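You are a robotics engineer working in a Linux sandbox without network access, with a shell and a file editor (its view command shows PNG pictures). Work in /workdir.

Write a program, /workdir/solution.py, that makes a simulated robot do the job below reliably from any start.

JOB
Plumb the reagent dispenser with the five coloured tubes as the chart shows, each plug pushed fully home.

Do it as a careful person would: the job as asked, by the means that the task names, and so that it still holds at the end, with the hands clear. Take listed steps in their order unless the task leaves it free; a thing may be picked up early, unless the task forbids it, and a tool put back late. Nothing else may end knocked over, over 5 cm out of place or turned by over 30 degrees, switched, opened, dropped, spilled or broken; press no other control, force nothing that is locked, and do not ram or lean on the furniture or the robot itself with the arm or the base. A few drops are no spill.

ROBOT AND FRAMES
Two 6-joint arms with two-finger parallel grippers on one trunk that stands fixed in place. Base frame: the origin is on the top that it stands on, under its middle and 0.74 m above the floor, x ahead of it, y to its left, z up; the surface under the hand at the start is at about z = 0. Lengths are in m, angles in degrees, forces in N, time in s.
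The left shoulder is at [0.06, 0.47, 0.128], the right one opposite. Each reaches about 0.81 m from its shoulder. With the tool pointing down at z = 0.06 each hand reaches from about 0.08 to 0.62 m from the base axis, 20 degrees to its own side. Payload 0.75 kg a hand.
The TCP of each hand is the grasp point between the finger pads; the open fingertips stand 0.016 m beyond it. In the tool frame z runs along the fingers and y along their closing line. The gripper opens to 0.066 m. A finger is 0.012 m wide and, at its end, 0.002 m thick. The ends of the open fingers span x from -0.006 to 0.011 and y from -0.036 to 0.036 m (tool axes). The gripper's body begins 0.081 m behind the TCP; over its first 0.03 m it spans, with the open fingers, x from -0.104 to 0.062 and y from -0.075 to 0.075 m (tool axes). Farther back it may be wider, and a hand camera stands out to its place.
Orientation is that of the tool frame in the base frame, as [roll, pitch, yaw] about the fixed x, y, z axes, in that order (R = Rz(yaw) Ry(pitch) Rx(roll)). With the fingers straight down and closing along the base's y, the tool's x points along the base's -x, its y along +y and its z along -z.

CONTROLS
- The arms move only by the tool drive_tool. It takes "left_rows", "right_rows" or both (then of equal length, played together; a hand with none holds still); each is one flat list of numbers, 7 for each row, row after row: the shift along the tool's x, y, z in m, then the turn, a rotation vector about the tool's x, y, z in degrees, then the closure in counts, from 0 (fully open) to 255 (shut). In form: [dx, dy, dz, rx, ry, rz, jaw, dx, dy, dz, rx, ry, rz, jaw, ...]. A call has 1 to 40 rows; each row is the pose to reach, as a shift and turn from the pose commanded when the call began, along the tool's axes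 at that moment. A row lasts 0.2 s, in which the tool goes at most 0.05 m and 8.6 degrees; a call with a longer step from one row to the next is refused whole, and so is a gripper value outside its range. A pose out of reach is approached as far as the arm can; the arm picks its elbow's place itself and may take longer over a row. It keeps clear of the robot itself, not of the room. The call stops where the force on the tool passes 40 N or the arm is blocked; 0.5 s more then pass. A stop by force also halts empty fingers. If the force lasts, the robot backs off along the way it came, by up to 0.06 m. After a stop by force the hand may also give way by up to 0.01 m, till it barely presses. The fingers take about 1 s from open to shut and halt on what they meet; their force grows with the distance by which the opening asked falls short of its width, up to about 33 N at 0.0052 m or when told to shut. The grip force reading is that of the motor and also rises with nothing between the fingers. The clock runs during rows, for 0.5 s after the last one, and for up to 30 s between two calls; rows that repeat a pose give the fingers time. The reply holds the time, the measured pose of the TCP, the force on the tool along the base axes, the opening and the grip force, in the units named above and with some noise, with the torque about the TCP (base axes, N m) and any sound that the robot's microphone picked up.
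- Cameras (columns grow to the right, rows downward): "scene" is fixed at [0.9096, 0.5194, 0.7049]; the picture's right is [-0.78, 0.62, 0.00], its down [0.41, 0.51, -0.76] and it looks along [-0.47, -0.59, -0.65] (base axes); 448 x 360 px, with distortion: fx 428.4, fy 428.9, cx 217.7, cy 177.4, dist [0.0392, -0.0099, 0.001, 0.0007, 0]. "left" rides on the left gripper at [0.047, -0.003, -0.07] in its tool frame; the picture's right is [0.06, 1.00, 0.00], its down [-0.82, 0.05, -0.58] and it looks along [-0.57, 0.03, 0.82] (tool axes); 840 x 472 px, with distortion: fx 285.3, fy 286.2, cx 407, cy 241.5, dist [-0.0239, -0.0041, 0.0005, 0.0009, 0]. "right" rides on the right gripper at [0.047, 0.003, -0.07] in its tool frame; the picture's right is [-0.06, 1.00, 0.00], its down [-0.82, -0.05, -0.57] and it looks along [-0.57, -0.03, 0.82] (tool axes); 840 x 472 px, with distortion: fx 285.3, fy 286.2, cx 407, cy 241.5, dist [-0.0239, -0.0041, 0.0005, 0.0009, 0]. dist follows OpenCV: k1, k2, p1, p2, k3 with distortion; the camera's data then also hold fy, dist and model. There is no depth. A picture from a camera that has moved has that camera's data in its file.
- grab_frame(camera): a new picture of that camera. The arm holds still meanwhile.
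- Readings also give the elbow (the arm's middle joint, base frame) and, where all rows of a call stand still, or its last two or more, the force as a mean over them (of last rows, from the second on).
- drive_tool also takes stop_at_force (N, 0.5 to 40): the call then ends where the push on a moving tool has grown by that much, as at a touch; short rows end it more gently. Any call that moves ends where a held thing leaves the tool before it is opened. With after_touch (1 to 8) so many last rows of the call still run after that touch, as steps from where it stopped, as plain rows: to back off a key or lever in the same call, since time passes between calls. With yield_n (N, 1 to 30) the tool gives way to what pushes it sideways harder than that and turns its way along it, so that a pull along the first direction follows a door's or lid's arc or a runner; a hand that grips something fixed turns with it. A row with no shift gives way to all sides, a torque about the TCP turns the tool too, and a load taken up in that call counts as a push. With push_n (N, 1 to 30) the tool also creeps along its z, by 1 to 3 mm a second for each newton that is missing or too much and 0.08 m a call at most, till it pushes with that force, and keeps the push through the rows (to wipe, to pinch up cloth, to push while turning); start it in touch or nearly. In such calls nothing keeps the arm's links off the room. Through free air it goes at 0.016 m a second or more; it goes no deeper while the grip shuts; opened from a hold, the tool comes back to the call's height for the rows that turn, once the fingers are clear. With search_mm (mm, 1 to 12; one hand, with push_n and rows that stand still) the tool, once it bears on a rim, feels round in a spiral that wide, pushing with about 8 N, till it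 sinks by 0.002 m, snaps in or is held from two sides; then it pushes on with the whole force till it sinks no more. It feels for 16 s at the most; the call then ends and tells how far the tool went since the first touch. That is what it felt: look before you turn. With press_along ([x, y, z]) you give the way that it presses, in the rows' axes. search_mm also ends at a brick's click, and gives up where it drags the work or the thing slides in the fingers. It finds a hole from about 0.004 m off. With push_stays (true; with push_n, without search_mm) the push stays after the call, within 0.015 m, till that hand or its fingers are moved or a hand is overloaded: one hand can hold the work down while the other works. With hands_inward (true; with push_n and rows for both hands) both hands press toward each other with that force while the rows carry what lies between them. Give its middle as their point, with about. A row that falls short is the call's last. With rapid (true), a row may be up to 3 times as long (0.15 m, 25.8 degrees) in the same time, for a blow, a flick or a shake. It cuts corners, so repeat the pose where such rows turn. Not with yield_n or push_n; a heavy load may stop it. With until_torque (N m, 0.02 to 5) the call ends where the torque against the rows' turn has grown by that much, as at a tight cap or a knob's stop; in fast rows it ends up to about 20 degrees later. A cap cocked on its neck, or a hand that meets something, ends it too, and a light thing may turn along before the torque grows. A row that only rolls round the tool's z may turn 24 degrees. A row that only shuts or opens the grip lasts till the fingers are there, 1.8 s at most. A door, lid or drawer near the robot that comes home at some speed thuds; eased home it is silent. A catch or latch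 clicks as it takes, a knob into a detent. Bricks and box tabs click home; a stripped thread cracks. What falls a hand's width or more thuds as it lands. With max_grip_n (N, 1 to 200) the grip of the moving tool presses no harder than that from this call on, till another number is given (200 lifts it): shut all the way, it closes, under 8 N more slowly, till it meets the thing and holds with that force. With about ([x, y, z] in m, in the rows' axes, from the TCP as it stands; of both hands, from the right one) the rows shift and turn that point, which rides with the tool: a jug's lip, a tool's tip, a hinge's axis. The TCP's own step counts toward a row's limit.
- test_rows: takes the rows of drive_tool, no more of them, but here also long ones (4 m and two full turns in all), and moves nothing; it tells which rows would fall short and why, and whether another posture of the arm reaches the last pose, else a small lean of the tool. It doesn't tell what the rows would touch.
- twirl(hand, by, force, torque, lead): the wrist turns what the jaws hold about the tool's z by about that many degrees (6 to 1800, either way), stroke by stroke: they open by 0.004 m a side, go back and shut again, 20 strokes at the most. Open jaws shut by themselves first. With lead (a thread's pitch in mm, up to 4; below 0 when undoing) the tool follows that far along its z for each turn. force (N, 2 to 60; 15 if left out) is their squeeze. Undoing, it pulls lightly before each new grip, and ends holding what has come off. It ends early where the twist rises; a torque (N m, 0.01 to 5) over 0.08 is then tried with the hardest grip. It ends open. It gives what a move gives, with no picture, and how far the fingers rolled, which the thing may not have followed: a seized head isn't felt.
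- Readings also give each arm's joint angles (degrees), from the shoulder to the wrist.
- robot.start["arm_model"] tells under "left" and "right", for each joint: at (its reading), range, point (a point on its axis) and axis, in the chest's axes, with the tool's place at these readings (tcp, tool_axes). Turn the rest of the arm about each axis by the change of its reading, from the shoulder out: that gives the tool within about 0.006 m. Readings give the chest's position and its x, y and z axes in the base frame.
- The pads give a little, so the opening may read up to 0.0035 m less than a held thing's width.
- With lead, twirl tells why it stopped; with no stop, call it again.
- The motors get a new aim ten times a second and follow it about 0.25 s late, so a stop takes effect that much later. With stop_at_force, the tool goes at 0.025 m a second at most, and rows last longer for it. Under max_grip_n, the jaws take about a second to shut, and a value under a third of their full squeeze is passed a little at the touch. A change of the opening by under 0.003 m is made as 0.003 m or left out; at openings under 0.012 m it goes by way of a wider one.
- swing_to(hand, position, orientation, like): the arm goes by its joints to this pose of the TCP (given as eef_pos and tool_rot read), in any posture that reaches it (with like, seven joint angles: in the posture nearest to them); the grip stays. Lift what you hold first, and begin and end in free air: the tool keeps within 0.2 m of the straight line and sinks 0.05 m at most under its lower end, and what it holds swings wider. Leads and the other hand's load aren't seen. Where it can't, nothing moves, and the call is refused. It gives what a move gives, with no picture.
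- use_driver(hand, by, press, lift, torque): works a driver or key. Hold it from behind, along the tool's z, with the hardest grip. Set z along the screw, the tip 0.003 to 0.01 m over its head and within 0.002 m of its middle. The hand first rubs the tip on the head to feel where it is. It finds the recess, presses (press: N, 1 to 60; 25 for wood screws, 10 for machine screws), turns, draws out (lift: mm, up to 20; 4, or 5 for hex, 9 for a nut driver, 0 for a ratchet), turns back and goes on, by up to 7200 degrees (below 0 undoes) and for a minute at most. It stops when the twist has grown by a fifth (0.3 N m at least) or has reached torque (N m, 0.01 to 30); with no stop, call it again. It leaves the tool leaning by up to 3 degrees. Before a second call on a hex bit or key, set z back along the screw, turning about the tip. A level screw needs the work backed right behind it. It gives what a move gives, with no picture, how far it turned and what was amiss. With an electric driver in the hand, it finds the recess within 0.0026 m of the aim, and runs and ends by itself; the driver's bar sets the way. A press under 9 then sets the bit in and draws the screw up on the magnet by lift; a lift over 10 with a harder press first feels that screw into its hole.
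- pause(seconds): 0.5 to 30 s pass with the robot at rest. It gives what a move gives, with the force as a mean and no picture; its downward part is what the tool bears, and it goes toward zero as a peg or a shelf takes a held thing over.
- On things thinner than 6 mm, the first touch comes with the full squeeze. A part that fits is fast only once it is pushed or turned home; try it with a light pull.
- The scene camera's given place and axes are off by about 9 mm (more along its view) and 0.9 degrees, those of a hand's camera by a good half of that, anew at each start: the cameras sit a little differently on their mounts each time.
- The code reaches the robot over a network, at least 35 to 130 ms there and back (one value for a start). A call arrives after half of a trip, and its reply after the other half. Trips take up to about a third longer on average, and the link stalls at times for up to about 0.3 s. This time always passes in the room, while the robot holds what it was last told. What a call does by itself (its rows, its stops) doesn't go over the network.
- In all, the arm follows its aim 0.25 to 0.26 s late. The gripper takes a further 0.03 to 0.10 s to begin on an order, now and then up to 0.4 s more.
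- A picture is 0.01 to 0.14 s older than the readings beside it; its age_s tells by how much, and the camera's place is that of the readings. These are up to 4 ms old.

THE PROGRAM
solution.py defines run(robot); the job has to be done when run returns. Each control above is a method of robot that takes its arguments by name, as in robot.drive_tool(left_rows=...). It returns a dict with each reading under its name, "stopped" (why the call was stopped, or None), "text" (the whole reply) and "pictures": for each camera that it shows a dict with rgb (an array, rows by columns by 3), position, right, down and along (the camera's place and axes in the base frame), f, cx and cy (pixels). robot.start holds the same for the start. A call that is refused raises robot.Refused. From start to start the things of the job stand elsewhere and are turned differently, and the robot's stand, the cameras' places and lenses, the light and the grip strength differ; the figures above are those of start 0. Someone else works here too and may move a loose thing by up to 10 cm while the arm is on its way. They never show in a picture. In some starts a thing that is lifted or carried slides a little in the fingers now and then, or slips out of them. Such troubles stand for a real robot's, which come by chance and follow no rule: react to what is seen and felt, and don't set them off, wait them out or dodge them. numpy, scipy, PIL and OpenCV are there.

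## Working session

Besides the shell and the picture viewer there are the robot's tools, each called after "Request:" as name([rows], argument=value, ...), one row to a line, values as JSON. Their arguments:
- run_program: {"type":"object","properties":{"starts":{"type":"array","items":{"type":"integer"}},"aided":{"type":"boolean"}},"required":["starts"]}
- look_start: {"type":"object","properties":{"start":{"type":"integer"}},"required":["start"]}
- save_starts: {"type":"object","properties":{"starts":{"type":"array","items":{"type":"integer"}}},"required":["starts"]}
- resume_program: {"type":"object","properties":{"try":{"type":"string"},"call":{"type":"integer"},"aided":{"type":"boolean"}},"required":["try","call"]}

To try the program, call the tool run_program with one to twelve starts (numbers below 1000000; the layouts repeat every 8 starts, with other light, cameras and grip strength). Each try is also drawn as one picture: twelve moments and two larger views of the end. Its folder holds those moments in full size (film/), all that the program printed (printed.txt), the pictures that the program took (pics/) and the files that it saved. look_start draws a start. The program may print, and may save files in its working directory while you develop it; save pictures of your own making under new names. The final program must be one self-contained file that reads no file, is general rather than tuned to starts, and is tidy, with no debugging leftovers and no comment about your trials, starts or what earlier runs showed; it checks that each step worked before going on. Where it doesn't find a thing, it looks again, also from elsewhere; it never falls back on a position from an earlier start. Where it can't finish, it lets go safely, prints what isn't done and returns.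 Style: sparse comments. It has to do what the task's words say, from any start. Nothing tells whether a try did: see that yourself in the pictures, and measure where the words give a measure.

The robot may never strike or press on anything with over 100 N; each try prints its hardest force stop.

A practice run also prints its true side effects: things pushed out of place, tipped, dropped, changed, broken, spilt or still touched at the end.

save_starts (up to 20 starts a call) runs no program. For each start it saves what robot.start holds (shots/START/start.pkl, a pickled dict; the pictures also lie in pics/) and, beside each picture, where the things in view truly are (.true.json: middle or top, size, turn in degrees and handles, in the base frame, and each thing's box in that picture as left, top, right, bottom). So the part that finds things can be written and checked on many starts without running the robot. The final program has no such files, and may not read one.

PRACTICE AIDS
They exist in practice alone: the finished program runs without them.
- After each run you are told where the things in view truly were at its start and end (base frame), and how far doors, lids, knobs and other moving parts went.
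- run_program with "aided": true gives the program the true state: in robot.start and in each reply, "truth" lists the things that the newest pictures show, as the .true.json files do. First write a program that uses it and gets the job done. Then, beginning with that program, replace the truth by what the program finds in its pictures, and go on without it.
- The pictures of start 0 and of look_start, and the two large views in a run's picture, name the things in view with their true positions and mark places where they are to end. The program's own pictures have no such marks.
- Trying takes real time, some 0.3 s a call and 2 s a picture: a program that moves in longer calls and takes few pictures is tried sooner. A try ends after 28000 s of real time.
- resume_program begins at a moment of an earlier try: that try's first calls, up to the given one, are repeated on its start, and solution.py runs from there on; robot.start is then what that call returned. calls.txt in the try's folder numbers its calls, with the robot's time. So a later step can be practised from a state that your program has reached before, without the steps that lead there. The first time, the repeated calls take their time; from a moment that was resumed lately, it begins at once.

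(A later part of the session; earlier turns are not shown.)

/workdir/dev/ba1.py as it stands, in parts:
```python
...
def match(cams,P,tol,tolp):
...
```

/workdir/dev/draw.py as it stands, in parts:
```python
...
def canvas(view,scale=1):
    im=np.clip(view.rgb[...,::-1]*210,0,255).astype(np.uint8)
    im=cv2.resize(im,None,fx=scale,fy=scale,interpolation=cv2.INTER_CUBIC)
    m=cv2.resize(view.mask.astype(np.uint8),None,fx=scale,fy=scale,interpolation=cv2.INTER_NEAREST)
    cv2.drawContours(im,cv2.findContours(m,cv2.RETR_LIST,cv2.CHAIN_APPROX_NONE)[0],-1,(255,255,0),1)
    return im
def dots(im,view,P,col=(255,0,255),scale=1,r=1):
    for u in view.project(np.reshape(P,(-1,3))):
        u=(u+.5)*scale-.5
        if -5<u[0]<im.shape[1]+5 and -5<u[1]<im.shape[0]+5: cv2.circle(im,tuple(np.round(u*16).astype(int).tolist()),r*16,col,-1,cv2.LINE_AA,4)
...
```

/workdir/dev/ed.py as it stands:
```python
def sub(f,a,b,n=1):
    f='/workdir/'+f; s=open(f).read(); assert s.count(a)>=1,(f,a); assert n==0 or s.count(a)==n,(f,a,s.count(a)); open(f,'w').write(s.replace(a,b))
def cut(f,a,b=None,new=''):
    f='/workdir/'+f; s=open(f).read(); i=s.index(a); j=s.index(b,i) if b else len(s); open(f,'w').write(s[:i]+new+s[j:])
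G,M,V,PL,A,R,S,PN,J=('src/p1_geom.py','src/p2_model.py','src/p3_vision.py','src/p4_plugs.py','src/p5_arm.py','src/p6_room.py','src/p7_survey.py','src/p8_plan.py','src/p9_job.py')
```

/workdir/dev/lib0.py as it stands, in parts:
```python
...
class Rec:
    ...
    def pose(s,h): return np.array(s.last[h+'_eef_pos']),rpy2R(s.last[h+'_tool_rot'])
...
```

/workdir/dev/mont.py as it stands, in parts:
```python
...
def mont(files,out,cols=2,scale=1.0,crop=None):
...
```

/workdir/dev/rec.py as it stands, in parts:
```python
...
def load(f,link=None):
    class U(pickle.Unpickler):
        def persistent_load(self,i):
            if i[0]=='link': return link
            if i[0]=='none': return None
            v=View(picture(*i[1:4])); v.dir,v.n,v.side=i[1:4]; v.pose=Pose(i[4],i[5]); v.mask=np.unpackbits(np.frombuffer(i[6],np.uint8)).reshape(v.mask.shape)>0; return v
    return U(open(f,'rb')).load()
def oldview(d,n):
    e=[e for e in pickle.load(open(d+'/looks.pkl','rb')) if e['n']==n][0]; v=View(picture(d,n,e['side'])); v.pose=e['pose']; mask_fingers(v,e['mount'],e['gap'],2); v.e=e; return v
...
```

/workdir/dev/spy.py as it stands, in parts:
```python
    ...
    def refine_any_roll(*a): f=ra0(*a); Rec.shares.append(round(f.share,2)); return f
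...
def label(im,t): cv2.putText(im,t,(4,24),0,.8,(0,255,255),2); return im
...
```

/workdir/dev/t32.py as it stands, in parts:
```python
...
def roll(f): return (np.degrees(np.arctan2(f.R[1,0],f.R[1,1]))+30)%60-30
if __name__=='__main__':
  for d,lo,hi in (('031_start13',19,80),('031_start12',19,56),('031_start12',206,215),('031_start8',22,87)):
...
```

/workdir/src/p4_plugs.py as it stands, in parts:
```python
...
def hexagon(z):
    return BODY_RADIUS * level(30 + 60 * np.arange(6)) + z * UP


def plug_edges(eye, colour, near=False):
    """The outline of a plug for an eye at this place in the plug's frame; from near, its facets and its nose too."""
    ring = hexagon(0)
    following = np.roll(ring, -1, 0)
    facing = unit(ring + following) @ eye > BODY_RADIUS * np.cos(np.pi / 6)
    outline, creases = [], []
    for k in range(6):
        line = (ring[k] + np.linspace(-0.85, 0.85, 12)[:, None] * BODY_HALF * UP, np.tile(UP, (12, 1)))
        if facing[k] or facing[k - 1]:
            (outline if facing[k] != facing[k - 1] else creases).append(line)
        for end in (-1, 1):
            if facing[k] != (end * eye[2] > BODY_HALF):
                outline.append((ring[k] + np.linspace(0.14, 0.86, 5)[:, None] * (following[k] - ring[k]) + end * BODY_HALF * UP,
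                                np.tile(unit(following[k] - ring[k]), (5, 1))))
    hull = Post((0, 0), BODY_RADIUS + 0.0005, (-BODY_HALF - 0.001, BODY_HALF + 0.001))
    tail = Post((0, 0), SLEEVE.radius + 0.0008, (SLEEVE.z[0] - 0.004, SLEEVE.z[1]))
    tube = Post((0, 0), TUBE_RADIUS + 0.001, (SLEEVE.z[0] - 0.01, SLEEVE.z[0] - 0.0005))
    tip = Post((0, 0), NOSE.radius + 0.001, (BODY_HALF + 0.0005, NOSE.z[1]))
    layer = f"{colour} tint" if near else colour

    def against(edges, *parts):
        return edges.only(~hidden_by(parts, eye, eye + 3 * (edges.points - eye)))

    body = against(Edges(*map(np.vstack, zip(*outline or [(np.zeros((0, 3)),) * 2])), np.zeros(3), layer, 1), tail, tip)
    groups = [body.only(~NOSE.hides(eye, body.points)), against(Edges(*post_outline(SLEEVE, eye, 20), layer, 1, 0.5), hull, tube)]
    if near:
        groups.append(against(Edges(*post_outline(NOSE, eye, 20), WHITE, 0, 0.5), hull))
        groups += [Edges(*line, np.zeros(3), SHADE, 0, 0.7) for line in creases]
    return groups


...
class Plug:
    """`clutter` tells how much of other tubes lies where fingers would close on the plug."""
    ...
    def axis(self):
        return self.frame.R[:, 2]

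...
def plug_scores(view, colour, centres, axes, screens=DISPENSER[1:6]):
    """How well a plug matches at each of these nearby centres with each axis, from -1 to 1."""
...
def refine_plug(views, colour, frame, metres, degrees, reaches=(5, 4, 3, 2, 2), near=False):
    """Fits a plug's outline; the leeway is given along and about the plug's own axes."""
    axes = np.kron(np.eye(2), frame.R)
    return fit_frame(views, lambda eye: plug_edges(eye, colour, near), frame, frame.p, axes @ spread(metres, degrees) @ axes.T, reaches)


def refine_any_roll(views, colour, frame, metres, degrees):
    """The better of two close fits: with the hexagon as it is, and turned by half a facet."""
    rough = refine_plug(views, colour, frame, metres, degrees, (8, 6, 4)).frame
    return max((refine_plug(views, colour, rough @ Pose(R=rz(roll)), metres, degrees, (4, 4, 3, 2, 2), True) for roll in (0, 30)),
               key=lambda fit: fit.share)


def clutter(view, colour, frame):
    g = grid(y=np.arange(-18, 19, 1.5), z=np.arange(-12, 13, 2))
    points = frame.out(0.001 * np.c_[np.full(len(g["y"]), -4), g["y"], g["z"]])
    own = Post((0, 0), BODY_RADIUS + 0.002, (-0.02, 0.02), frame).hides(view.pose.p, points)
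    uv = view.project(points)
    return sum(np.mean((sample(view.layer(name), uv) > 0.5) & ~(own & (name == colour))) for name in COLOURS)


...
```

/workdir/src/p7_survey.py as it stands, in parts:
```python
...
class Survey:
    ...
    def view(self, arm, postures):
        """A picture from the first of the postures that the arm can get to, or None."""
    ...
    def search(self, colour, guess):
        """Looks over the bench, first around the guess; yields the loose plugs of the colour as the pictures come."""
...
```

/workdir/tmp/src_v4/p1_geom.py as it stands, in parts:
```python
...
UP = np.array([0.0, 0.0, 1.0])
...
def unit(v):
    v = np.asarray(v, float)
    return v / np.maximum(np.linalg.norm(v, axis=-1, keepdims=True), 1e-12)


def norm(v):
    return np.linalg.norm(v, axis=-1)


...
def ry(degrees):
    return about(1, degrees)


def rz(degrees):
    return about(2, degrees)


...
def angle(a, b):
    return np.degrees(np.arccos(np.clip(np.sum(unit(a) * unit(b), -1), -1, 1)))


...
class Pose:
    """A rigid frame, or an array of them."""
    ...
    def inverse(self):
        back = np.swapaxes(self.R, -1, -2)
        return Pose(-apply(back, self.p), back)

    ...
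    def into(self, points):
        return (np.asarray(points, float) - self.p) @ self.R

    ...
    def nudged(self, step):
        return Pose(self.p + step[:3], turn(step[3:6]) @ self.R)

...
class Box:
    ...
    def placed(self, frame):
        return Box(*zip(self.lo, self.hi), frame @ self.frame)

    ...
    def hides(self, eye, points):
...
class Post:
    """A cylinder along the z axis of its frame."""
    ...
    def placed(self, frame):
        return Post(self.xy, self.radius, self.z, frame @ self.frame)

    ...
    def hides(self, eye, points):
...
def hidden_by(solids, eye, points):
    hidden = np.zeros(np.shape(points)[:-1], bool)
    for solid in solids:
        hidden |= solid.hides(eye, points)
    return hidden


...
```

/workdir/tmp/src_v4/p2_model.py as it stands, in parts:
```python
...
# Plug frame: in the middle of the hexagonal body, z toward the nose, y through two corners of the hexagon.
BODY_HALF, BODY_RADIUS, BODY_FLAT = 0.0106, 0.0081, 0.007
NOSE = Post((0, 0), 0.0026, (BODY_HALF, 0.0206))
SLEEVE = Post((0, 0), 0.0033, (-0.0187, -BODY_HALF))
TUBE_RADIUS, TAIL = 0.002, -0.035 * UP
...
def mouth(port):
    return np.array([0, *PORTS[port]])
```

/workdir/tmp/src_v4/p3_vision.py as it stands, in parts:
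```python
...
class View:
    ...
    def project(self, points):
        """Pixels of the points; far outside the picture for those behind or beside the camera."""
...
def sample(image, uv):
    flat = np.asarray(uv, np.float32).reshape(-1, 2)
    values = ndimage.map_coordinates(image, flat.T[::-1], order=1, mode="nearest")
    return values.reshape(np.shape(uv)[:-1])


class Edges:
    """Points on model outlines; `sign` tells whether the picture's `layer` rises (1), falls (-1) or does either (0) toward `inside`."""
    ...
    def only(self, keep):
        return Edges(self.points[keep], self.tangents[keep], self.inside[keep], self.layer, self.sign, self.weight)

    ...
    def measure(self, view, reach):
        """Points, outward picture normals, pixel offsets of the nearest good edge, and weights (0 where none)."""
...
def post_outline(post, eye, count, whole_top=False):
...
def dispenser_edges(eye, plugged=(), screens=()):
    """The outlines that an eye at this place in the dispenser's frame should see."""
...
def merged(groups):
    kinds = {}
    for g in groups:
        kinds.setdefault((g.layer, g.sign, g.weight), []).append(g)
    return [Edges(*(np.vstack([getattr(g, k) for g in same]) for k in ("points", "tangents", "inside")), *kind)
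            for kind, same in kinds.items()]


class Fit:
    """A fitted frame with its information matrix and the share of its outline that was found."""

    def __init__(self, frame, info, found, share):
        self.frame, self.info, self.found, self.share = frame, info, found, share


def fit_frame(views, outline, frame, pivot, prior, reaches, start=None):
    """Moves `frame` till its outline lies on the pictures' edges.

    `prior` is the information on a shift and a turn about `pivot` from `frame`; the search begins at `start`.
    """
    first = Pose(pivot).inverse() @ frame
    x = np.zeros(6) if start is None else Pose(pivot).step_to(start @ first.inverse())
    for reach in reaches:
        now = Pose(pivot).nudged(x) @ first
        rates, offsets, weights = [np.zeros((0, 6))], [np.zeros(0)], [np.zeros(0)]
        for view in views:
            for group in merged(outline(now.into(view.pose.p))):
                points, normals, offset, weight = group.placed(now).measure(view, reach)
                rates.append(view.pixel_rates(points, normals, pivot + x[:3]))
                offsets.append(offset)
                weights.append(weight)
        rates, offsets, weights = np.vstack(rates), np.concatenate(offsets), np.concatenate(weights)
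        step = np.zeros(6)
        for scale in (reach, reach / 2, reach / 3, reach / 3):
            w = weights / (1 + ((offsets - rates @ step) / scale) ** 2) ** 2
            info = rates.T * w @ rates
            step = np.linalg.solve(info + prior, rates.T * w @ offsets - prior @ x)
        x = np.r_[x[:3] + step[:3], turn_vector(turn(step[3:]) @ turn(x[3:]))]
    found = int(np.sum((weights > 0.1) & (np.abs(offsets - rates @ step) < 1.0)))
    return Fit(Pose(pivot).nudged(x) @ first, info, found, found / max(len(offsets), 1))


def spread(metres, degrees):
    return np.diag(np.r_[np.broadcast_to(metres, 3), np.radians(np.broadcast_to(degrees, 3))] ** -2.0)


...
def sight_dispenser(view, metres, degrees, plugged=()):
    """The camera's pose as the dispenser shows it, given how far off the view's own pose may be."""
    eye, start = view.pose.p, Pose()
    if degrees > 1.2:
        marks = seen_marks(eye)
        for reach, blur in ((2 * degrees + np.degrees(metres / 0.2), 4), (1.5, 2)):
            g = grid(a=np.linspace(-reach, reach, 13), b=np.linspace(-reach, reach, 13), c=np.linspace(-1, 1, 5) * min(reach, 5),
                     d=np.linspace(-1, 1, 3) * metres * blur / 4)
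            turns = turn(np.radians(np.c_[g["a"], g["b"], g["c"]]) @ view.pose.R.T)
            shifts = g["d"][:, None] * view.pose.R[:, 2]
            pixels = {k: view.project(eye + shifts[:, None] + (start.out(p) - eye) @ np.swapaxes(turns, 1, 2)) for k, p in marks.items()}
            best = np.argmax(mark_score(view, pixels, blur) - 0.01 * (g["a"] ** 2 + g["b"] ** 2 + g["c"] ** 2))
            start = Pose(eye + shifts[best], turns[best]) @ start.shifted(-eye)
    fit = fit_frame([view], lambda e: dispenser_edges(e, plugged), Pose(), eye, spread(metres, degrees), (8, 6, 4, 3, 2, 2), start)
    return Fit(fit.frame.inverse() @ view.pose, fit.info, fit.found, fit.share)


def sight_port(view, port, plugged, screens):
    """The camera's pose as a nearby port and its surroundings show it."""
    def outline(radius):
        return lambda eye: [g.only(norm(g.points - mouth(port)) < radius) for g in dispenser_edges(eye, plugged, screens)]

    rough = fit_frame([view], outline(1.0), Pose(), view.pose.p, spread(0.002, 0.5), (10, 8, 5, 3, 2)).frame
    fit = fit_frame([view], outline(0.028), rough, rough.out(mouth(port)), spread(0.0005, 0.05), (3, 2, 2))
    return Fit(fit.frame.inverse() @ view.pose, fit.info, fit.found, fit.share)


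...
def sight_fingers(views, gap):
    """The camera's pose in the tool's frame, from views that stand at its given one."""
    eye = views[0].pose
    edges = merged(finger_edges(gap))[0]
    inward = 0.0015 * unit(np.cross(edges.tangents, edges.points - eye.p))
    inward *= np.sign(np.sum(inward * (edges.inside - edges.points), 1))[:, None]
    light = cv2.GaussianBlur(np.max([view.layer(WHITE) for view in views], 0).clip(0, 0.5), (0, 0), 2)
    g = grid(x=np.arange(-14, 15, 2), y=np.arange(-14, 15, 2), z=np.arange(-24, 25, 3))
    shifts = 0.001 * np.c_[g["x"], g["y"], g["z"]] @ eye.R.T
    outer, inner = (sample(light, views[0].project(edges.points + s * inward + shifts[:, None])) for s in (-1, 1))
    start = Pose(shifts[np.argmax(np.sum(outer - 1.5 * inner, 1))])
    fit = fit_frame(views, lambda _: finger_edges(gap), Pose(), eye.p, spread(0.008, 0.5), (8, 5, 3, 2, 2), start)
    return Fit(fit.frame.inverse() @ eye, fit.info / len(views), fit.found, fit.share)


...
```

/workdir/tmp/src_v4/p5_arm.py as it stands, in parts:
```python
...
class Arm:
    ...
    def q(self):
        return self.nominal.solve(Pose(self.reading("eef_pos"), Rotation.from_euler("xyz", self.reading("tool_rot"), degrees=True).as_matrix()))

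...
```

```bash
cd /workdir/dev; cat > h1.py <<'E'
from spy import *
R={(r['d'][-2:],r['n']):r for r in pickle.load(open('held.pkl','rb')) if '033' in r['d']}
ims=[]
for key,lean in ((('20',110),61),(('20',119),65),(('21',99),64),(('24',159),62),(('19',131),54),(('19',25),57),(('20',47),53),(('20',176),75)):
    r=R[key]; v=oldview(r['d'],r['n']); v=v.at(v.e['mount'])
    best=None
    for roll in (0,30):
        f=Pose(r['c']*[1,0,1]+.0*UP,ry(lean)@rz(roll))
        f=Pose(PAD+ry(lean)@(.0015*UP),ry(lean)@rz(roll))
        fit=refine_plug([v],r['col'],f,.003,(1,.1,3),(8,6,4,4,3,2,2),True)
        if best is None or fit.share>best.share: best=fit
    S=7; im=canvas(v,S); im=np.clip(im.astype(float)*1.5,0,255).astype(np.uint8); raw=im.copy()
    for g in plug_edges(best.frame.into(v.pose.p),r['col'],True): dots(im,v,best.frame.out(g.points),(255,0,255),S,2)
    u=(v.project(best.frame.p)*S).astype(int)
    ims.append(label(im[u[1]-560:u[1]+520,u[0]-190:u[0]+190][::-1,::-1].copy(),f'{key[0]}/{key[1]} {best.share:.2f}'))
mont.mont(ims,'/workdir/tmp/m.png',8,.62)
E
python h1.py
```

```text
(no output)
```

View /workdir/tmp/m.png

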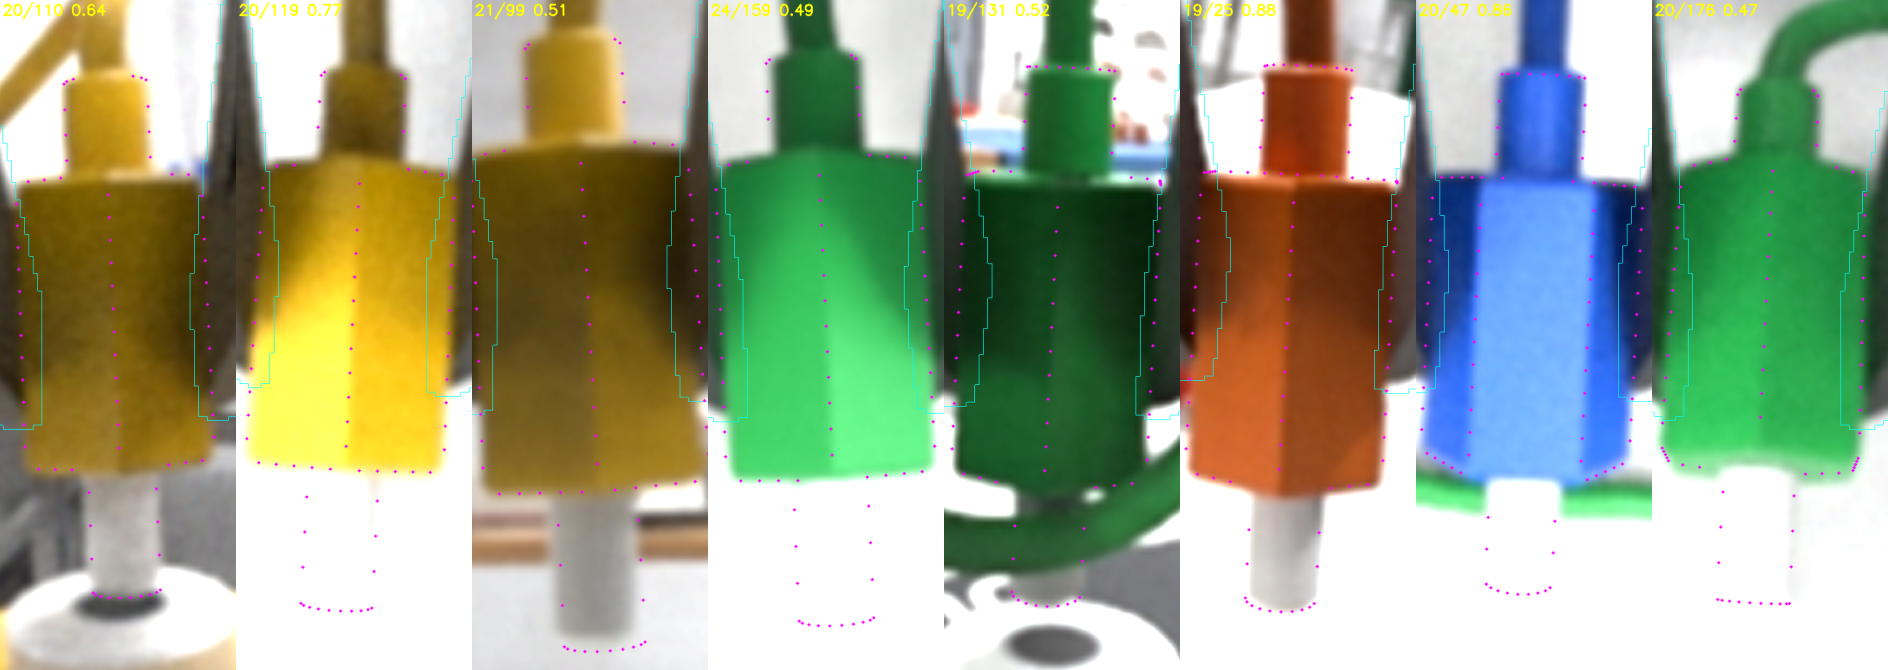

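```bash
cd /workdir/dev; cat > h2.py <<'E'
from spy import *
rows=pickle.load(open('held.pkl','rb'))
# group by grasp
groups=[];last={}
for d in sorted({r['d'] for r in rows}):
    cur={}; R={r['n']:r for r in rows if r['d']==d}; pend=False
    for l in open(d+'/log.txt'):
        if l.startswith(' follow') or '> follow' in l: pend=True
        if l.startswith('## call'):
            h=re.search(r'held \[([^\]]*)\]',l)[1]
            for s in 'lr':
                if f"'{s}'" not in h: cur.pop(s,None)
        for m in re.finditer(r'held ([lr]) (\d+) gap',l):
            if int(m[2]) in R:
                if m[1] not in cur: cur[m[1]]=[]; groups.append(cur[m[1]])
                cur[m[1]].append(R[int(m[2])])
out=[]
for g in groups:
    v=np.arange(0,140,.5); cost=sum(np.min([np.abs(v-c)+e for c,e in r['cands']],0).clip(0,10) for r in g)+.02*np.abs(v-g[0]['lean']); c0=v[np.argmin(cost)]
    for r in g:
        c=min(r['cands'],key=lambda c:abs(c[0]-c0))[0]; r['true']=c0 if abs(c-c0)<3 else c; r['ok']=abs(c-c0)<6; r['first']=r is g[0]
        if r['ok']: out.append(r)
import random
random.seed(0)
odd=[r for r in out if abs(r['true']-53)>4.5]; plain=[r for r in out if abs(r['true']-53)<=4.5]
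sel=odd+random.sample([r for r in plain if r['gap']<.0133],50)+random.sample([r for r in plain if r['gap']>=.0133],60)
print(len(out),len(odd),len(sel))
data=[]
for r in sel:
    v=oldview(r['d'],r['n']); v=v.at(v.e['mount']); u=v.project(PAD).astype(int); x0,y0=u[0]-70,u[1]-110
    v.rgb=v.rgb[y0:y0+220,x0:x0+140].copy(); v.mask=v.mask[y0:y0+220,x0:x0+140].copy(); v.centre=v.centre-[x0,y0]; v.layers={}; v.e=None
    data.append((r,v))
pickle.dump(data,open('/workdir/tmp/helddata.pkl','wb'))
e=np.array([r['lean']-r['true'] for r,_ in data]); print(np.percentile(e,[5,25,50,75,95]))
E
python h2.py
cat > h3.py <<'E'
from spy import *
data=pickle.load(open('/workdir/tmp/helddata.pkl','rb'))
def start(r,d): return Pose(PAD+ry(r['true']+d)@(.0015*UP),ry(r['true']+d))
def lean(f): return np.degrees(np.arctan2(f.R[0,2],f.R[2,2]))
def report(tag,E):
    T=np.array([r['true'] for r,_ in data]); Gp=np.array([r['gap'] for r,_ in data])
    print(tag,end=' ')
    for name,k in (('flat<56',(Gp<.0133)&(T<56)),('flat56-72',(Gp<.0133)&(T>=56)&(T<72)),('corner',(Gp>=.0133)&(T<72)),('>72',T>=72)):
        e=E[k]; print(f'| {name} n{k.sum()} med {np.median(e):.1f} mad {np.median(np.abs(e-np.median(e))):.1f} >6: {np.mean(np.abs(e)>6):.2f}',end=' ')
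    print(flush=True)
if __name__=='__main__':
  for half in (.0106,.011,.0114):
    core.BODY_HALF=half; core.NOSE=Post((0,0),.0026,(half,half+.01)); core.SLEEVE=Post((0,0),.0033,(-half-.008,-half))
    for d in (-8,8):
        report(f'{half} {d}',np.array([lean(refine_any_roll([v],r['col'],start(r,d),.002,(5,5,20)).frame)-r['true'] for r,v in data]))
E
time python h3.py
```

```text
517 155 265
[-14.98  -2.4   -0.5    1.2   16.14]
0.0106 -8 | flat<56 n46 med -2.5 mad 1.6 >6: 0.13 | flat56-72 n44 med -4.1 mad 2.6 >6: 0.36 | corner n115 med -1.9 mad 1.6 >6: 0.10 | >72 n60 med -1.6 mad 1.4 >6: 0.12 
0.0106 8 | flat<56 n46 med 4.2 mad 3.5 >6: 0.39 | flat56-72 n44 med 5.7 mad 5.1 >6: 0.50 | corner n115 med 0.6 mad 1.6 >6: 0.17 | >72 n60 med 0.8 mad 1.3 >6: 0.15 
0.011 -8 | flat<56 n46 med -1.0 mad 1.4 >6: 0.07 | flat56-72 n44 med -1.7 mad 1.4 >6: 0.11 | corner n115 med -0.8 mad 1.5 >6: 0.05 | >72 n60 med -1.1 mad 1.8 >6: 0.17 
0.011 8 | flat<56 n46 med 4.3 mad 4.2 >6: 0.46 | flat56-72 n44 med 3.0 mad 2.6 >6: 0.34 | corner n115 med 1.5 mad 1.5 >6: 0.14 | >72 n60 med 2.4 mad 1.8 >6: 0.13 
0.0114 -8 | flat<56 n46 med 0.5 mad 1.8 >6: 0.13 | flat56-72 n44 med -1.7 mad 1.9 >6: 0.07 | corner n115 med 0.0 mad 1.7 >6: 0.08 | >72 n60 med -0.8 mad 1.9 >6: 0.23 
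0.0114 8 | flat<56 n46 med 6.0 mad 3.2 >6: 0.50 | flat56-72 n44 med 1.8 mad 2.5 >6: 0.20 | corner n115 med 2.3 mad 1.7 >6: 0.14 | >72 n60 med 3.8 mad 2.0 >6: 0.18 
real	0m55.000s
user	0m54.925s
sys	0m0.256s
```

```bash
cd /workdir/dev; cat > h4.py <<'E'
from h3 import *
import sys
def setup(half,sleeve=.008,rad=.0081,sr=.0033):
    core.BODY_HALF=half; core.NOSE=Post((0,0),.0026,(half,half+.01)); core.SLEEVE=Post((0,0),sr,(-half-sleeve,-half)); core.BODY_RADIUS=rad
OPT=dict(side=.5,crease=.7,nose=.5,rim=.7,sleeve=.7,sig=.5)
def held_edges(eye,colour):
    H,NOSE,SLEEVE=core.BODY_HALF,core.NOSE,core.SLEEVE
    ring=core.hexagon(0); following=np.roll(ring,-1,0)
    facing=unit(ring+following)@eye>core.BODY_RADIUS*np.cos(np.pi/6)
    tint=f'{colour} tint'; groups=[]
    tail=Post((0,0),SLEEVE.radius+.0006,(SLEEVE.z[0]-.004,SLEEVE.z[1])); body=Post((0,0),core.BODY_RADIUS+.0003,(-H-.0005,H+.0005))
    tube=Post((0,0),TUBE_RADIUS+.0006,(SLEEVE.z[0]-.01,SLEEVE.z[0]-.0005))
    def before(e,*parts): return hidden_by(parts,eye,eye+3*(e.points-eye))
    for k in range(6):
        line=(ring[k]+np.linspace(-.85,.85,12)[:,None]*H*UP,np.tile(UP,(12,1)))
        if facing[k]!=facing[k-1]: groups.append(Edges(*line,np.zeros(3),tint,1,OPT['side']))
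        elif facing[k]: groups.append(Edges(*line,np.zeros(3),SHADE,0,OPT['crease']))
        for end in (-1,1):
            line=(ring[k]+np.linspace(.12,.88,8)[:,None]*(following[k]-ring[k])+end*H*UP,np.tile(unit(following[k]-ring[k]),(8,1)))
            e=Edges(*line,np.zeros(3),tint,1); shown=end*eye[2]>H
            if facing[k]!=shown: groups.append(e.only(~(before(e,tail) if end<0 else NOSE.hides(eye,e.points))))
            elif shown and abs(eye[2])-H>.06*norm(eye): groups.append(Edges(*line,np.zeros(3),SHADE,0,OPT['rim']))
    e=Edges(*post_outline(SLEEVE,eye,20),tint,1,OPT['sleeve']); groups.append(e.only(~before(e,body,tube)))
    e=Edges(*post_outline(NOSE,eye,20),WHITE,0,OPT['nose']); groups.append(e.only(~before(e,body)))
    return groups
def score(v,col,f):
    s=n=0
    for g in merged(held_edges(f.into(v.pose.p),col)):
        _,_,off,w=g.placed(f).measure(v,2); s+=np.sum((w/g.weight).clip(0,.5)*2*g.weight*np.exp(-.5*(off/OPT['sig'])**2)); n+=len(off)*g.weight
    return s/max(n,1)
def fit(v,col,f,metres,deg,reaches):
    axes=np.kron(np.eye(2),ry(lean(f)))
    return fit_frame([v],lambda e:held_edges(e,col),f,f.p,axes@spread(metres,deg)@axes.T,reaches).frame
def est(v,r,d,offs=(0,)):
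    v.mask=v.mask&False; col=r['col']; f0=start(r,d); C=[]
    f0=refine_plug([v],col,f0,.003,(2,1,1),(8,6,4)).frame
    for roll in (0,30):
        for o in offs:
            f=fit(v,col,f0@Pose(R=ry(o)@rz(roll)),.003,(3,OPT.get('free',6),10),(4,3,2,2,1.5)); C.append((score(v,col,f),f))
    return max(C,key=lambda c:c[0])
if __name__=='__main__':
    for half,sl,rad in eval(sys.argv[1]):
        setup(half,sl,rad)
        for d,offs in ((-8,(0,)),(8,(0,)),(0,(-10,0,10))):
            t=time.time(); Q=[est(v,r,d,offs) for r,v in data]; report(f'{half} {sl} {rad} {d} {len(offs)} sc {np.median([q[0] for q in Q]):.3f} {(time.time()-t)/len(Q):.2f}s',np.array([lean(q[1])-r['true'] for q,(r,_) in zip(Q,data)]))
E
(python h4.py '[(.011,.008,.0081),(.011,.008,.0079)]' > /workdir/tmp/a.txt &  python h4.py '[(.0107,.008,.0079),(.0113,.008,.0081)]' > /workdir/tmp/b.txt; wait); cat /workdir/tmp/a.txt /workdir/tmp/b.txt
```

```text
0.011 0.008 0.0081 -8 1 sc 0.551 0.06s | flat<56 n46 med -1.7 mad 1.5 >6: 0.07 | flat56-72 n44 med -4.4 mad 1.8 >6: 0.27 | corner n115 med -2.0 mad 1.4 >6: 0.08 | >72 n60 med -2.2 mad 0.8 >6: 0.10 
0.011 0.008 0.0081 8 1 sc 0.543 0.06s | flat<56 n46 med 2.2 mad 2.4 >6: 0.24 | flat56-72 n44 med 3.3 mad 2.1 >6: 0.36 | corner n115 med 0.6 mad 1.3 >6: 0.15 | >72 n60 med 4.3 mad 1.5 >6: 0.20 
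0.011 0.008 0.0081 0 3 sc 0.574 0.19s | flat<56 n46 med 0.2 mad 1.8 >6: 0.11 | flat56-72 n44 med -0.9 mad 1.8 >6: 0.09 | corner n115 med -0.7 mad 1.3 >6: 0.09 | >72 n60 med 0.5 mad 2.5 >6: 0.10 
0.011 0.008 0.0079 -8 1 sc 0.539 0.06s | flat<56 n46 med -2.2 mad 1.6 >6: 0.04 | flat56-72 n44 med -4.2 mad 2.0 >6: 0.27 | corner n115 med -1.9 mad 1.4 >6: 0.10 | >72 n60 med -1.5 mad 0.8 >6: 0.10 
0.011 0.008 0.0079 8 1 sc 0.539 0.08s | flat<56 n46 med 2.4 mad 2.5 >6: 0.24 | flat56-72 n44 med 2.5 mad 1.7 >6: 0.25 | corner n115 med 0.5 mad 1.2 >6: 0.12 | >72 n60 med 5.0 mad 2.2 >6: 0.37 
0.011 0.008 0.0079 0 3 sc 0.567 0.19s | flat<56 n46 med -0.2 mad 1.7 >6: 0.13 | flat56-72 n44 med -0.1 mad 1.7 >6: 0.16 | corner n115 med -0.5 mad 1.1 >6: 0.07 | >72 n60 med 1.5 mad 3.0 >6: 0.28 
0.0107 0.008 0.0079 -8 1 sc 0.565 0.06s | flat<56 n46 med -2.2 mad 1.7 >6: 0.11 | flat56-72 n44 med -4.3 mad 1.9 >6: 0.23 | corner n115 med -2.2 mad 1.1 >6: 0.07 | >72 n60 med -1.7 mad 0.7 >6: 0.13 
0.0107 0.008 0.0079 8 1 sc 0.553 0.07s | flat<56 n46 med 1.3 mad 2.0 >6: 0.17 | flat56-72 n44 med 3.7 mad 3.1 >6: 0.41 | corner n115 med 0.7 mad 1.5 >6: 0.16 | >72 n60 med 4.3 mad 1.6 >6: 0.18 
0.0107 0.008 0.0079 0 3 sc 0.584 0.19s | flat<56 n46 med -0.2 mad 2.1 >6: 0.09 | flat56-72 n44 med -0.8 mad 3.1 >6: 0.20 | corner n115 med -0.9 mad 1.3 >6: 0.10 | >72 n60 med 1.3 mad 2.5 >6: 0.17 
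0.0113 0.008 0.0081 -8 1 sc 0.529 0.07s | flat<56 n46 med -1.4 mad 1.5 >6: 0.04 | flat56-72 n44 med -3.7 mad 2.3 >6: 0.30 | corner n115 med -2.0 mad 1.4 >6: 0.10 | >72 n60 med -2.0 mad 1.3 >6: 0.15 
0.0113 0.008 0.0081 8 1 sc 0.520 0.08s | flat<56 n46 med 2.7 mad 2.0 >6: 0.22 | flat56-72 n44 med 2.7 mad 1.8 >6: 0.27 | corner n115 med 1.2 mad 1.3 >6: 0.12 | >72 n60 med 5.0 mad 2.5 >6: 0.32 
0.0113 0.008 0.0081 0 3 sc 0.555 0.19s | flat<56 n46 med -0.0 mad 2.6 >6: 0.15 | flat56-72 n44 med -0.1 mad 1.6 >6: 0.14 | corner n115 med -0.4 mad 1.3 >6: 0.10 | >72 n60 med 0.8 mad 2.8 >6: 0.33 
```

```bash
cd /workdir/dev; cat > h5.py <<'E'
from h4 import *
setup(.011,.008,.0081); OPT['free']=15
ims=[];E=[];Sc=[]
for r,v in data:
    s,f=est(v,r,0,(-12,0,12)); e=lean(f)-r['true']; E.append(e); Sc.append(s)
    if abs(e)>6:
        S=3; im=canvas(v,S); im=np.clip(im.astype(float)*1.3,0,255).astype(np.uint8)
        for g in held_edges(f.into(v.pose.p),r['col']): dots(im,v,f.out(g.points),(255,0,255),S,1)
        im=im[90:570,90:330][::-1,::-1].copy(); cv2.putText(im,f"{r['d'][-7:]}/{r['n']}",(2,20),0,.7,(0,255,255),2); cv2.putText(im,f"{r['true']:.0f} e{lean(f):.0f} {s:.2f}",(2,470),0,.8,(0,0,255),2); ims.append(im)
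report('',np.array(E)); print(len(ims),np.percentile(Sc,[2,5,10,25,50]))
mont.mont(ims[:33],'/workdir/tmp/m.png',11,.68)
E
python h5.py
```

```text
 | flat<56 n46 med -0.1 mad 1.7 >6: 0.13 | flat56-72 n44 med -1.3 mad 1.6 >6: 0.09 | corner n115 med -0.8 mad 1.2 >6: 0.08 | >72 n60 med 0.9 mad 2.4 >6: 0.08 
24 [0.255  0.3945 0.4532 0.5171 0.5726]
```

View /workdir/tmp/m.png

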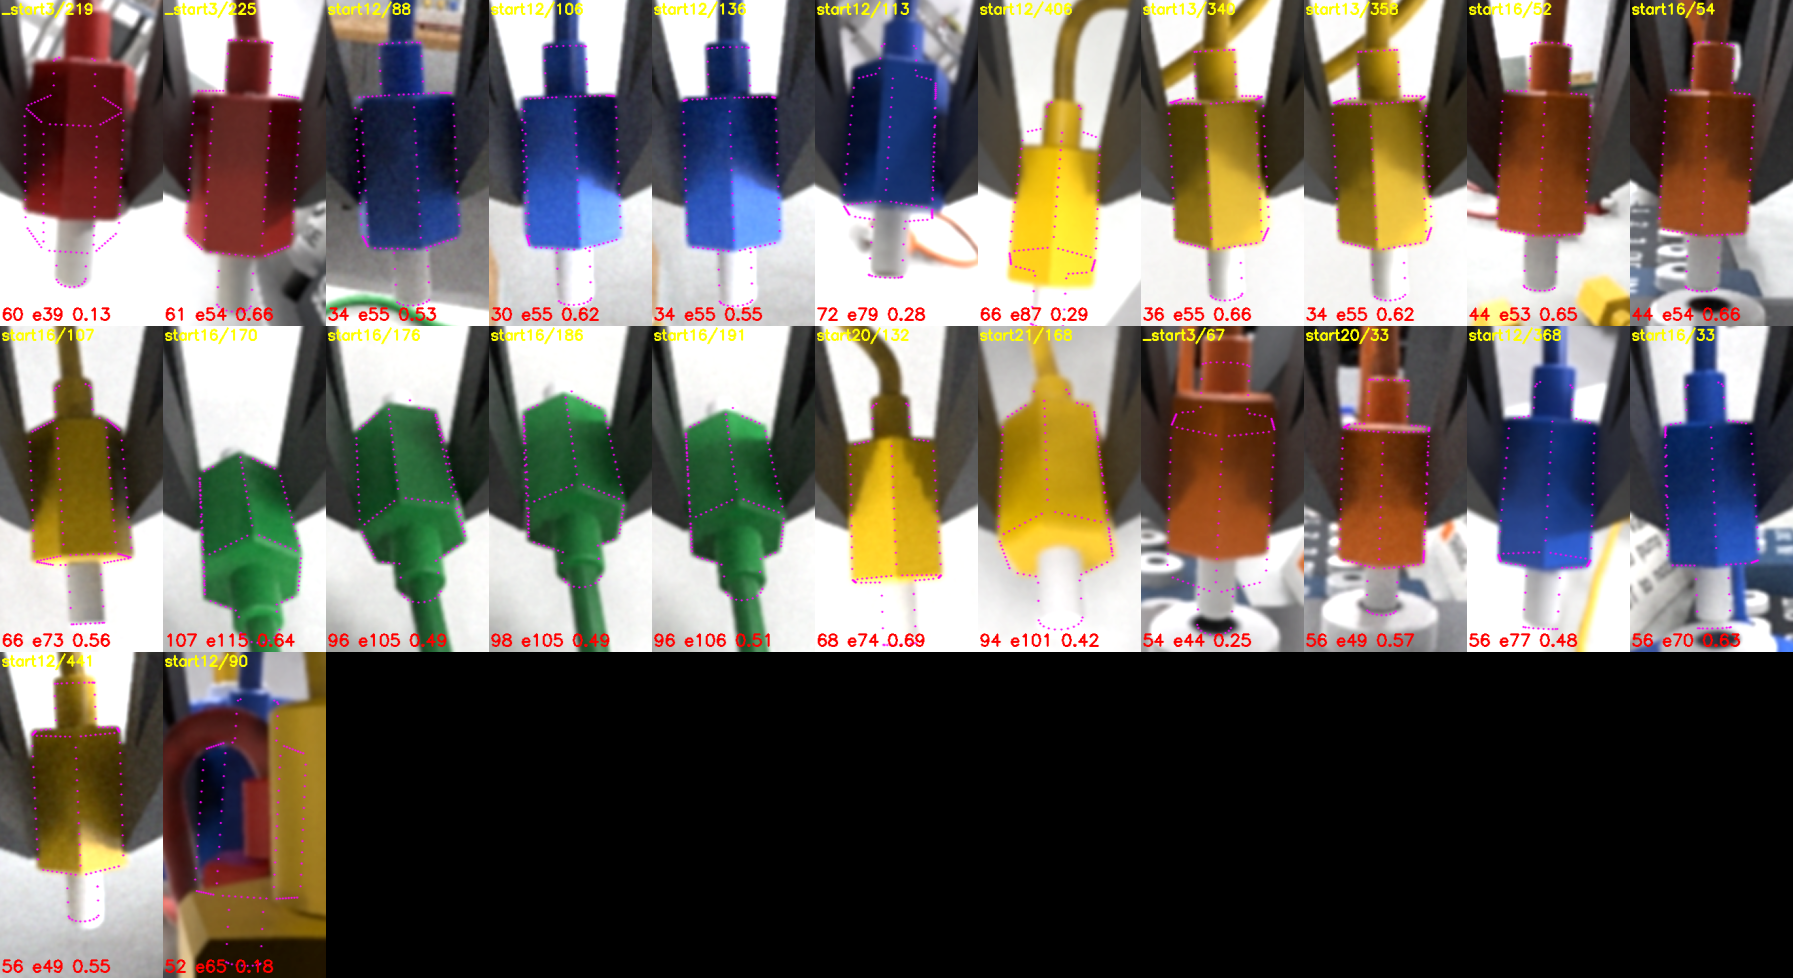

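```bash
cd /workdir; cp -r src tmp/src_v5; cd dev; python - <<'E'
from ed import *
sub(M,'BODY_HALF, BODY_RADIUS, BODY_FLAT = 0.0106, 0.0081, 0.007','BODY_HALF, BODY_RADIUS, BODY_FLAT = 0.011, 0.0081, 0.007')
sub(M,'(BODY_HALF, 0.0206)','(BODY_HALF, 0.021)'); sub(M,'(-0.0187, -BODY_HALF)','(-0.019, -BODY_HALF)')
cut(PL,'        for end in (-1, 1):\n            if facing[k] != (end','    hull = Post',
'''        for end in (-1, 1):
            line = (ring[k] + np.linspace(0.12, 0.88, 8)[:, None] * (following[k] - ring[k]) + end * BODY_HALF * UP,
                    np.tile(unit(following[k] - ring[k]), (8, 1)))
            if facing[k] != (end * eye[2] > BODY_HALF):
                outline.append(line)
            elif facing[k] and end * eye[2] > BODY_HALF + 0.06 * norm(eye):
                creases.append(line)
''')
sub(PL,'''    tip = Post((0, 0), NOSE.radius + 0.001, (BODY_HALF + 0.0005, NOSE.z[1]))\n''','')
sub(PL,'np.zeros(3), layer, 1), tail, tip)','np.zeros(3), layer, 1), tail)')
sub(PL,'key=lambda fit: fit.share)','key=lambda fit: fit.match)')
sub(PL,'''def clutter(view''','''def fit_held(view, plug):
    """A close fit of the plug in the fingers, for a view that stands in the tool's frame."""
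    along = plug.frame.p + 0.001 * np.array([0, -2, 2, -4, 4, -6, 6, -9, 9])[:, None] * plug.axis
    start = Pose(along[np.argmax(plug_scores(view, plug.colour, along, plug.axis[None], ()))], plug.frame.R)
    rough = refine_plug([view], plug.colour, start, 0.003, 2, (8, 6, 4)).frame
    fits = [refine_plug([view], plug.colour, Pose(rough.p, ry(tip) @ rough.R @ rz(roll)), 0.003, 10, (4, 3, 2, 2, 1.5), True)
            for tip in (0, -12, 12) for roll in (0, 30)]
    return max(fits, key=lambda fit: fit.match - 0.004 * angle(fit.frame.R[:, 2], plug.axis))


def clutter(view''')
cut(V,'class Fit:','def fit_frame','''class Fit:
    """A fitted frame with its information matrix, the count and the share of its outline's points that were found,
    and how closely and clearly they match."""

    def __init__(self, frame, info, found, share, match):
        self.frame, self.info, self.found, self.share, self.match = frame, info, found, share, match

    def as_camera(self, pose):
        """The same fit, as the pose that a camera truly has if the frame is taken to be in its place."""
        return Fit(self.frame.inverse() @ pose, self.info, self.found, self.share, self.match)


''')
cut(V,'    found = int(np.sum((weights','def spread','''    misses, count = np.abs(offsets - rates @ step), max(len(offsets), 1)
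    found = int(np.sum((weights > 0.1) & (misses < 1.0)))
    return Fit(Pose(pivot).nudged(x) @ first, info, found, found / count, np.sum((weights / 0.4).clip(0, 1) * np.exp(-2 * misses ** 2)) / count)


''')
sub(V,'''    fit = fit_frame([view], lambda e: dispenser_edges(e, plugged), Pose(), eye, spread(metres, degrees), (8, 6, 4, 3, 2, 2), start)
    return Fit(fit.frame.inverse() @ view.pose, fit.info, fit.found, fit.share)''','''    return fit_frame([view], lambda e: dispenser_edges(e, plugged), Pose(), eye, spread(metres, degrees), (8, 6, 4, 3, 2, 2), start).as_camera(view.pose)''')
sub(V,'''    fit = fit_frame([view], outline(0.028), rough, rough.out(mouth(port)), spread(0.0005, 0.05), (3, 2, 2))
    return Fit(fit.frame.inverse() @ view.pose, fit.info, fit.found, fit.share)''','''    return fit_frame([view], outline(0.028), rough, rough.out(mouth(port)), spread(0.0005, 0.05), (3, 2, 2)).as_camera(view.pose)''')
sub(V,'''    return Fit(fit.frame.inverse() @ eye, fit.info / len(views), fit.found, fit.share)''','''    fit.info /= len(views)
    return fit.as_camera(eye)''')
E
cat > h6.py <<'E'
from h3 import *
for d in (-8,0,8):
    Q=[]; t=time.time()
    for r,v in data:
        v.mask=v.mask&False; Q.append(fit_held(v,Plug(r['col'],start(r,d))))
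    E=np.array([lean(q.frame)-r['true'] for q,(r,_) in zip(Q,data)]); m=np.array([q.match for q in Q])
    report(f'{d} {(time.time()-t)/len(Q):.2f}s',E); print(np.percentile(m,[1,2,5,10,25,50]),[(r['d'][-2:],r['n'],int(r['true']),int(e),round(float(x),2)) for (r,_),e,x in zip(data,E,m) if d==0 and (abs(e)>6 or x<.4)])
E
python h6.py; cd ..; grep -h -o "snap\] *\[0N[^]]*\] .*home [a-zA-Z0-9 ]* [0-9]* [-0-9.None]* true \[[-0-9.]*\]" runs/03[1-3]*/log.txt | sed 's/.*home //' | awk '{print $(NF-2), $NF}' | sort | uniq -c | sort -k2 -n | tr '\n' ';'; echo; echo NOSNAP; grep -h "\[0N" runs/03[0-3]*/log.txt | grep -v snap | cut -c1-200
```

```text
-8 0.10s | flat<56 n46 med -0.2 mad 1.4 >6: 0.09 | flat56-72 n44 med -1.7 mad 1.9 >6: 0.09 | corner n115 med -0.9 mad 1.1 >6: 0.08 | >72 n60 med -1.1 mad 1.7 >6: 0.18 
[0.2141 0.2762 0.3824 0.418  0.4811 0.5356] []
0 0.10s | flat<56 n46 med -0.1 mad 1.2 >6: 0.09 | flat56-72 n44 med -1.2 mad 1.7 >6: 0.05 | corner n115 med -0.6 mad 1.0 >6: 0.05 | >72 n60 med 0.6 mad 2.0 >6: 0.23 
[0.2816 0.3264 0.4041 0.4307 0.4857 0.536 ] [('t3', 225, 61, -7, 0.6), ('12', 88, 34, 20, 0.44), ('12', 106, 29, 24, 0.59), ('12', 136, 34, 21, 0.51), ('12', 284, 77, -2, 0.4), ('12', 320, 91, 2, 0.39), ('12', 357, 95, 3, 0.28), ('12', 381, 95, 1, 0.34), ('13', 340, 36, 18, 0.63), ('13', 358, 33, 21, 0.6), ('13', 419, 84, -9, 0.49), ('16', 52, 43, 6, 0.57), ('16', 54, 43, 10, 0.64), ('16', 55, 43, 12, 0.51), ('16', 107, 65, 7, 0.53), ('16', 145, 69, 7, 0.4), ('16', 170, 107, 8, 0.63), ('16', 176, 96, 0, 0.31), ('16', 181, 96, 10, 0.48), ('16', 186, 98, 7, 0.48), ('16', 191, 96, 10, 0.51), ('20', 162, 45, 2, 0.28), ('20', 164, 45, 0, 0.34), ('20', 176, 75, -14, 0.47), ('20', 181, 93, 7, 0.42), ('21', 123, 91, 8, 0.47), ('21', 138, 89, 9, 0.45), ('21', 143, 90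, 8, 0.44), ('21', 148, 90, 8, 0.47), ('21', 158, 94, 7, 0.42), ('21', 163, 90, 9, 0.46), ('21', 168, 94, 9, 0.44), ('20', 33, 56, -6, 0.56), ('19', 134, 54, 0, 0.32), ('24', 85, 52, -2, 0.4), ('12', 90, 52, 5, 0.23), ('21', 54, 54, -4, 0.37), ('12', 89, 52, -1, 0.27)]
8 0.10s | flat<56 n46 med -0.0 mad 1.4 >6: 0.13 | flat56-72 n44 med -0.7 mad 1.6 >6: 0.07 | corner n115 med -0.5 mad 1.1 >6: 0.07 | >72 n60 med 2.8 mad 2.8 >6: 0.28 
[0.2666 0.3472 0.3993 0.435  0.483  0.534 ] []
      1 -3.6 [-0.6];      1 -2.6 [-0.6];      1 0.2 [-0.6];      1 0.4 [-0.6];      2 0.5 [-0.6];      4 0.6 [-0.6];      5 0.7 [-0.6];      7 0.8 [-0.6];      6 0.9 [-0.6];      8 1.0 [-0.6];     11 1.1 [-0.6];      3 1.2 [-0.6];     10 1.3 [-0.6];      4 1.4 [-0.6];      4 1.5 [-0.6];      1 1.6 [-0.6];      1 1.7 [0.4];      1 2.0 [0.4];
NOSNAP
 <drag l c786 672 deepest 8> <drag l c787 1062 deepest 13> <drag l c788 624 deepest 13> [8N 3.0 ] [11N 2.9 ] [14N 2.7 ] [17N 2.6 ] [20N 2.4 ] [23N 2.4 ] [26N 2.2 ] [0N 2.2 ] <drag l c799 1019 deepest 
 [8N 5.0 ] [11N 5.0 ] [14N 5.0 ] [17N 5.0 ] [20N 5.0 ] [23N 4.8 ] [26N 4.1 ] [0N 4.5 ] <drag l c1529 2020 deepest 11> home valve 3 456 6.0 true [4.4] d12 e33
 [8N 7.1 ] [11N 7.1 ] [14N 6.9 ] [17N 6.7 ] [20N 6.2 ] [23N 5.8 ] [26N 2.0 ] [0N 2.1 ] home nozzle 56 7.6 true [6.4] d12 e24
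 [8N 6.7 ] [11N 6.4 ] [14N 6.1 ] [17N 5.6 ] [20N 5.1 ] [23N 2.6 ] [26N -4.9 ] [0N -5.0 ] home nozzle 34 2.1 true [4.4] d13 e17
 [8N 8.1 ] [11N 7.7 ] [14N 7.2 ] [17N 6.7 ] [20N 6.4 ] [23N 5.9 ] [26N 4.0 ] [0N 4.0 ] home nozzle 36 7.2 true [5.4] d13 e23
```

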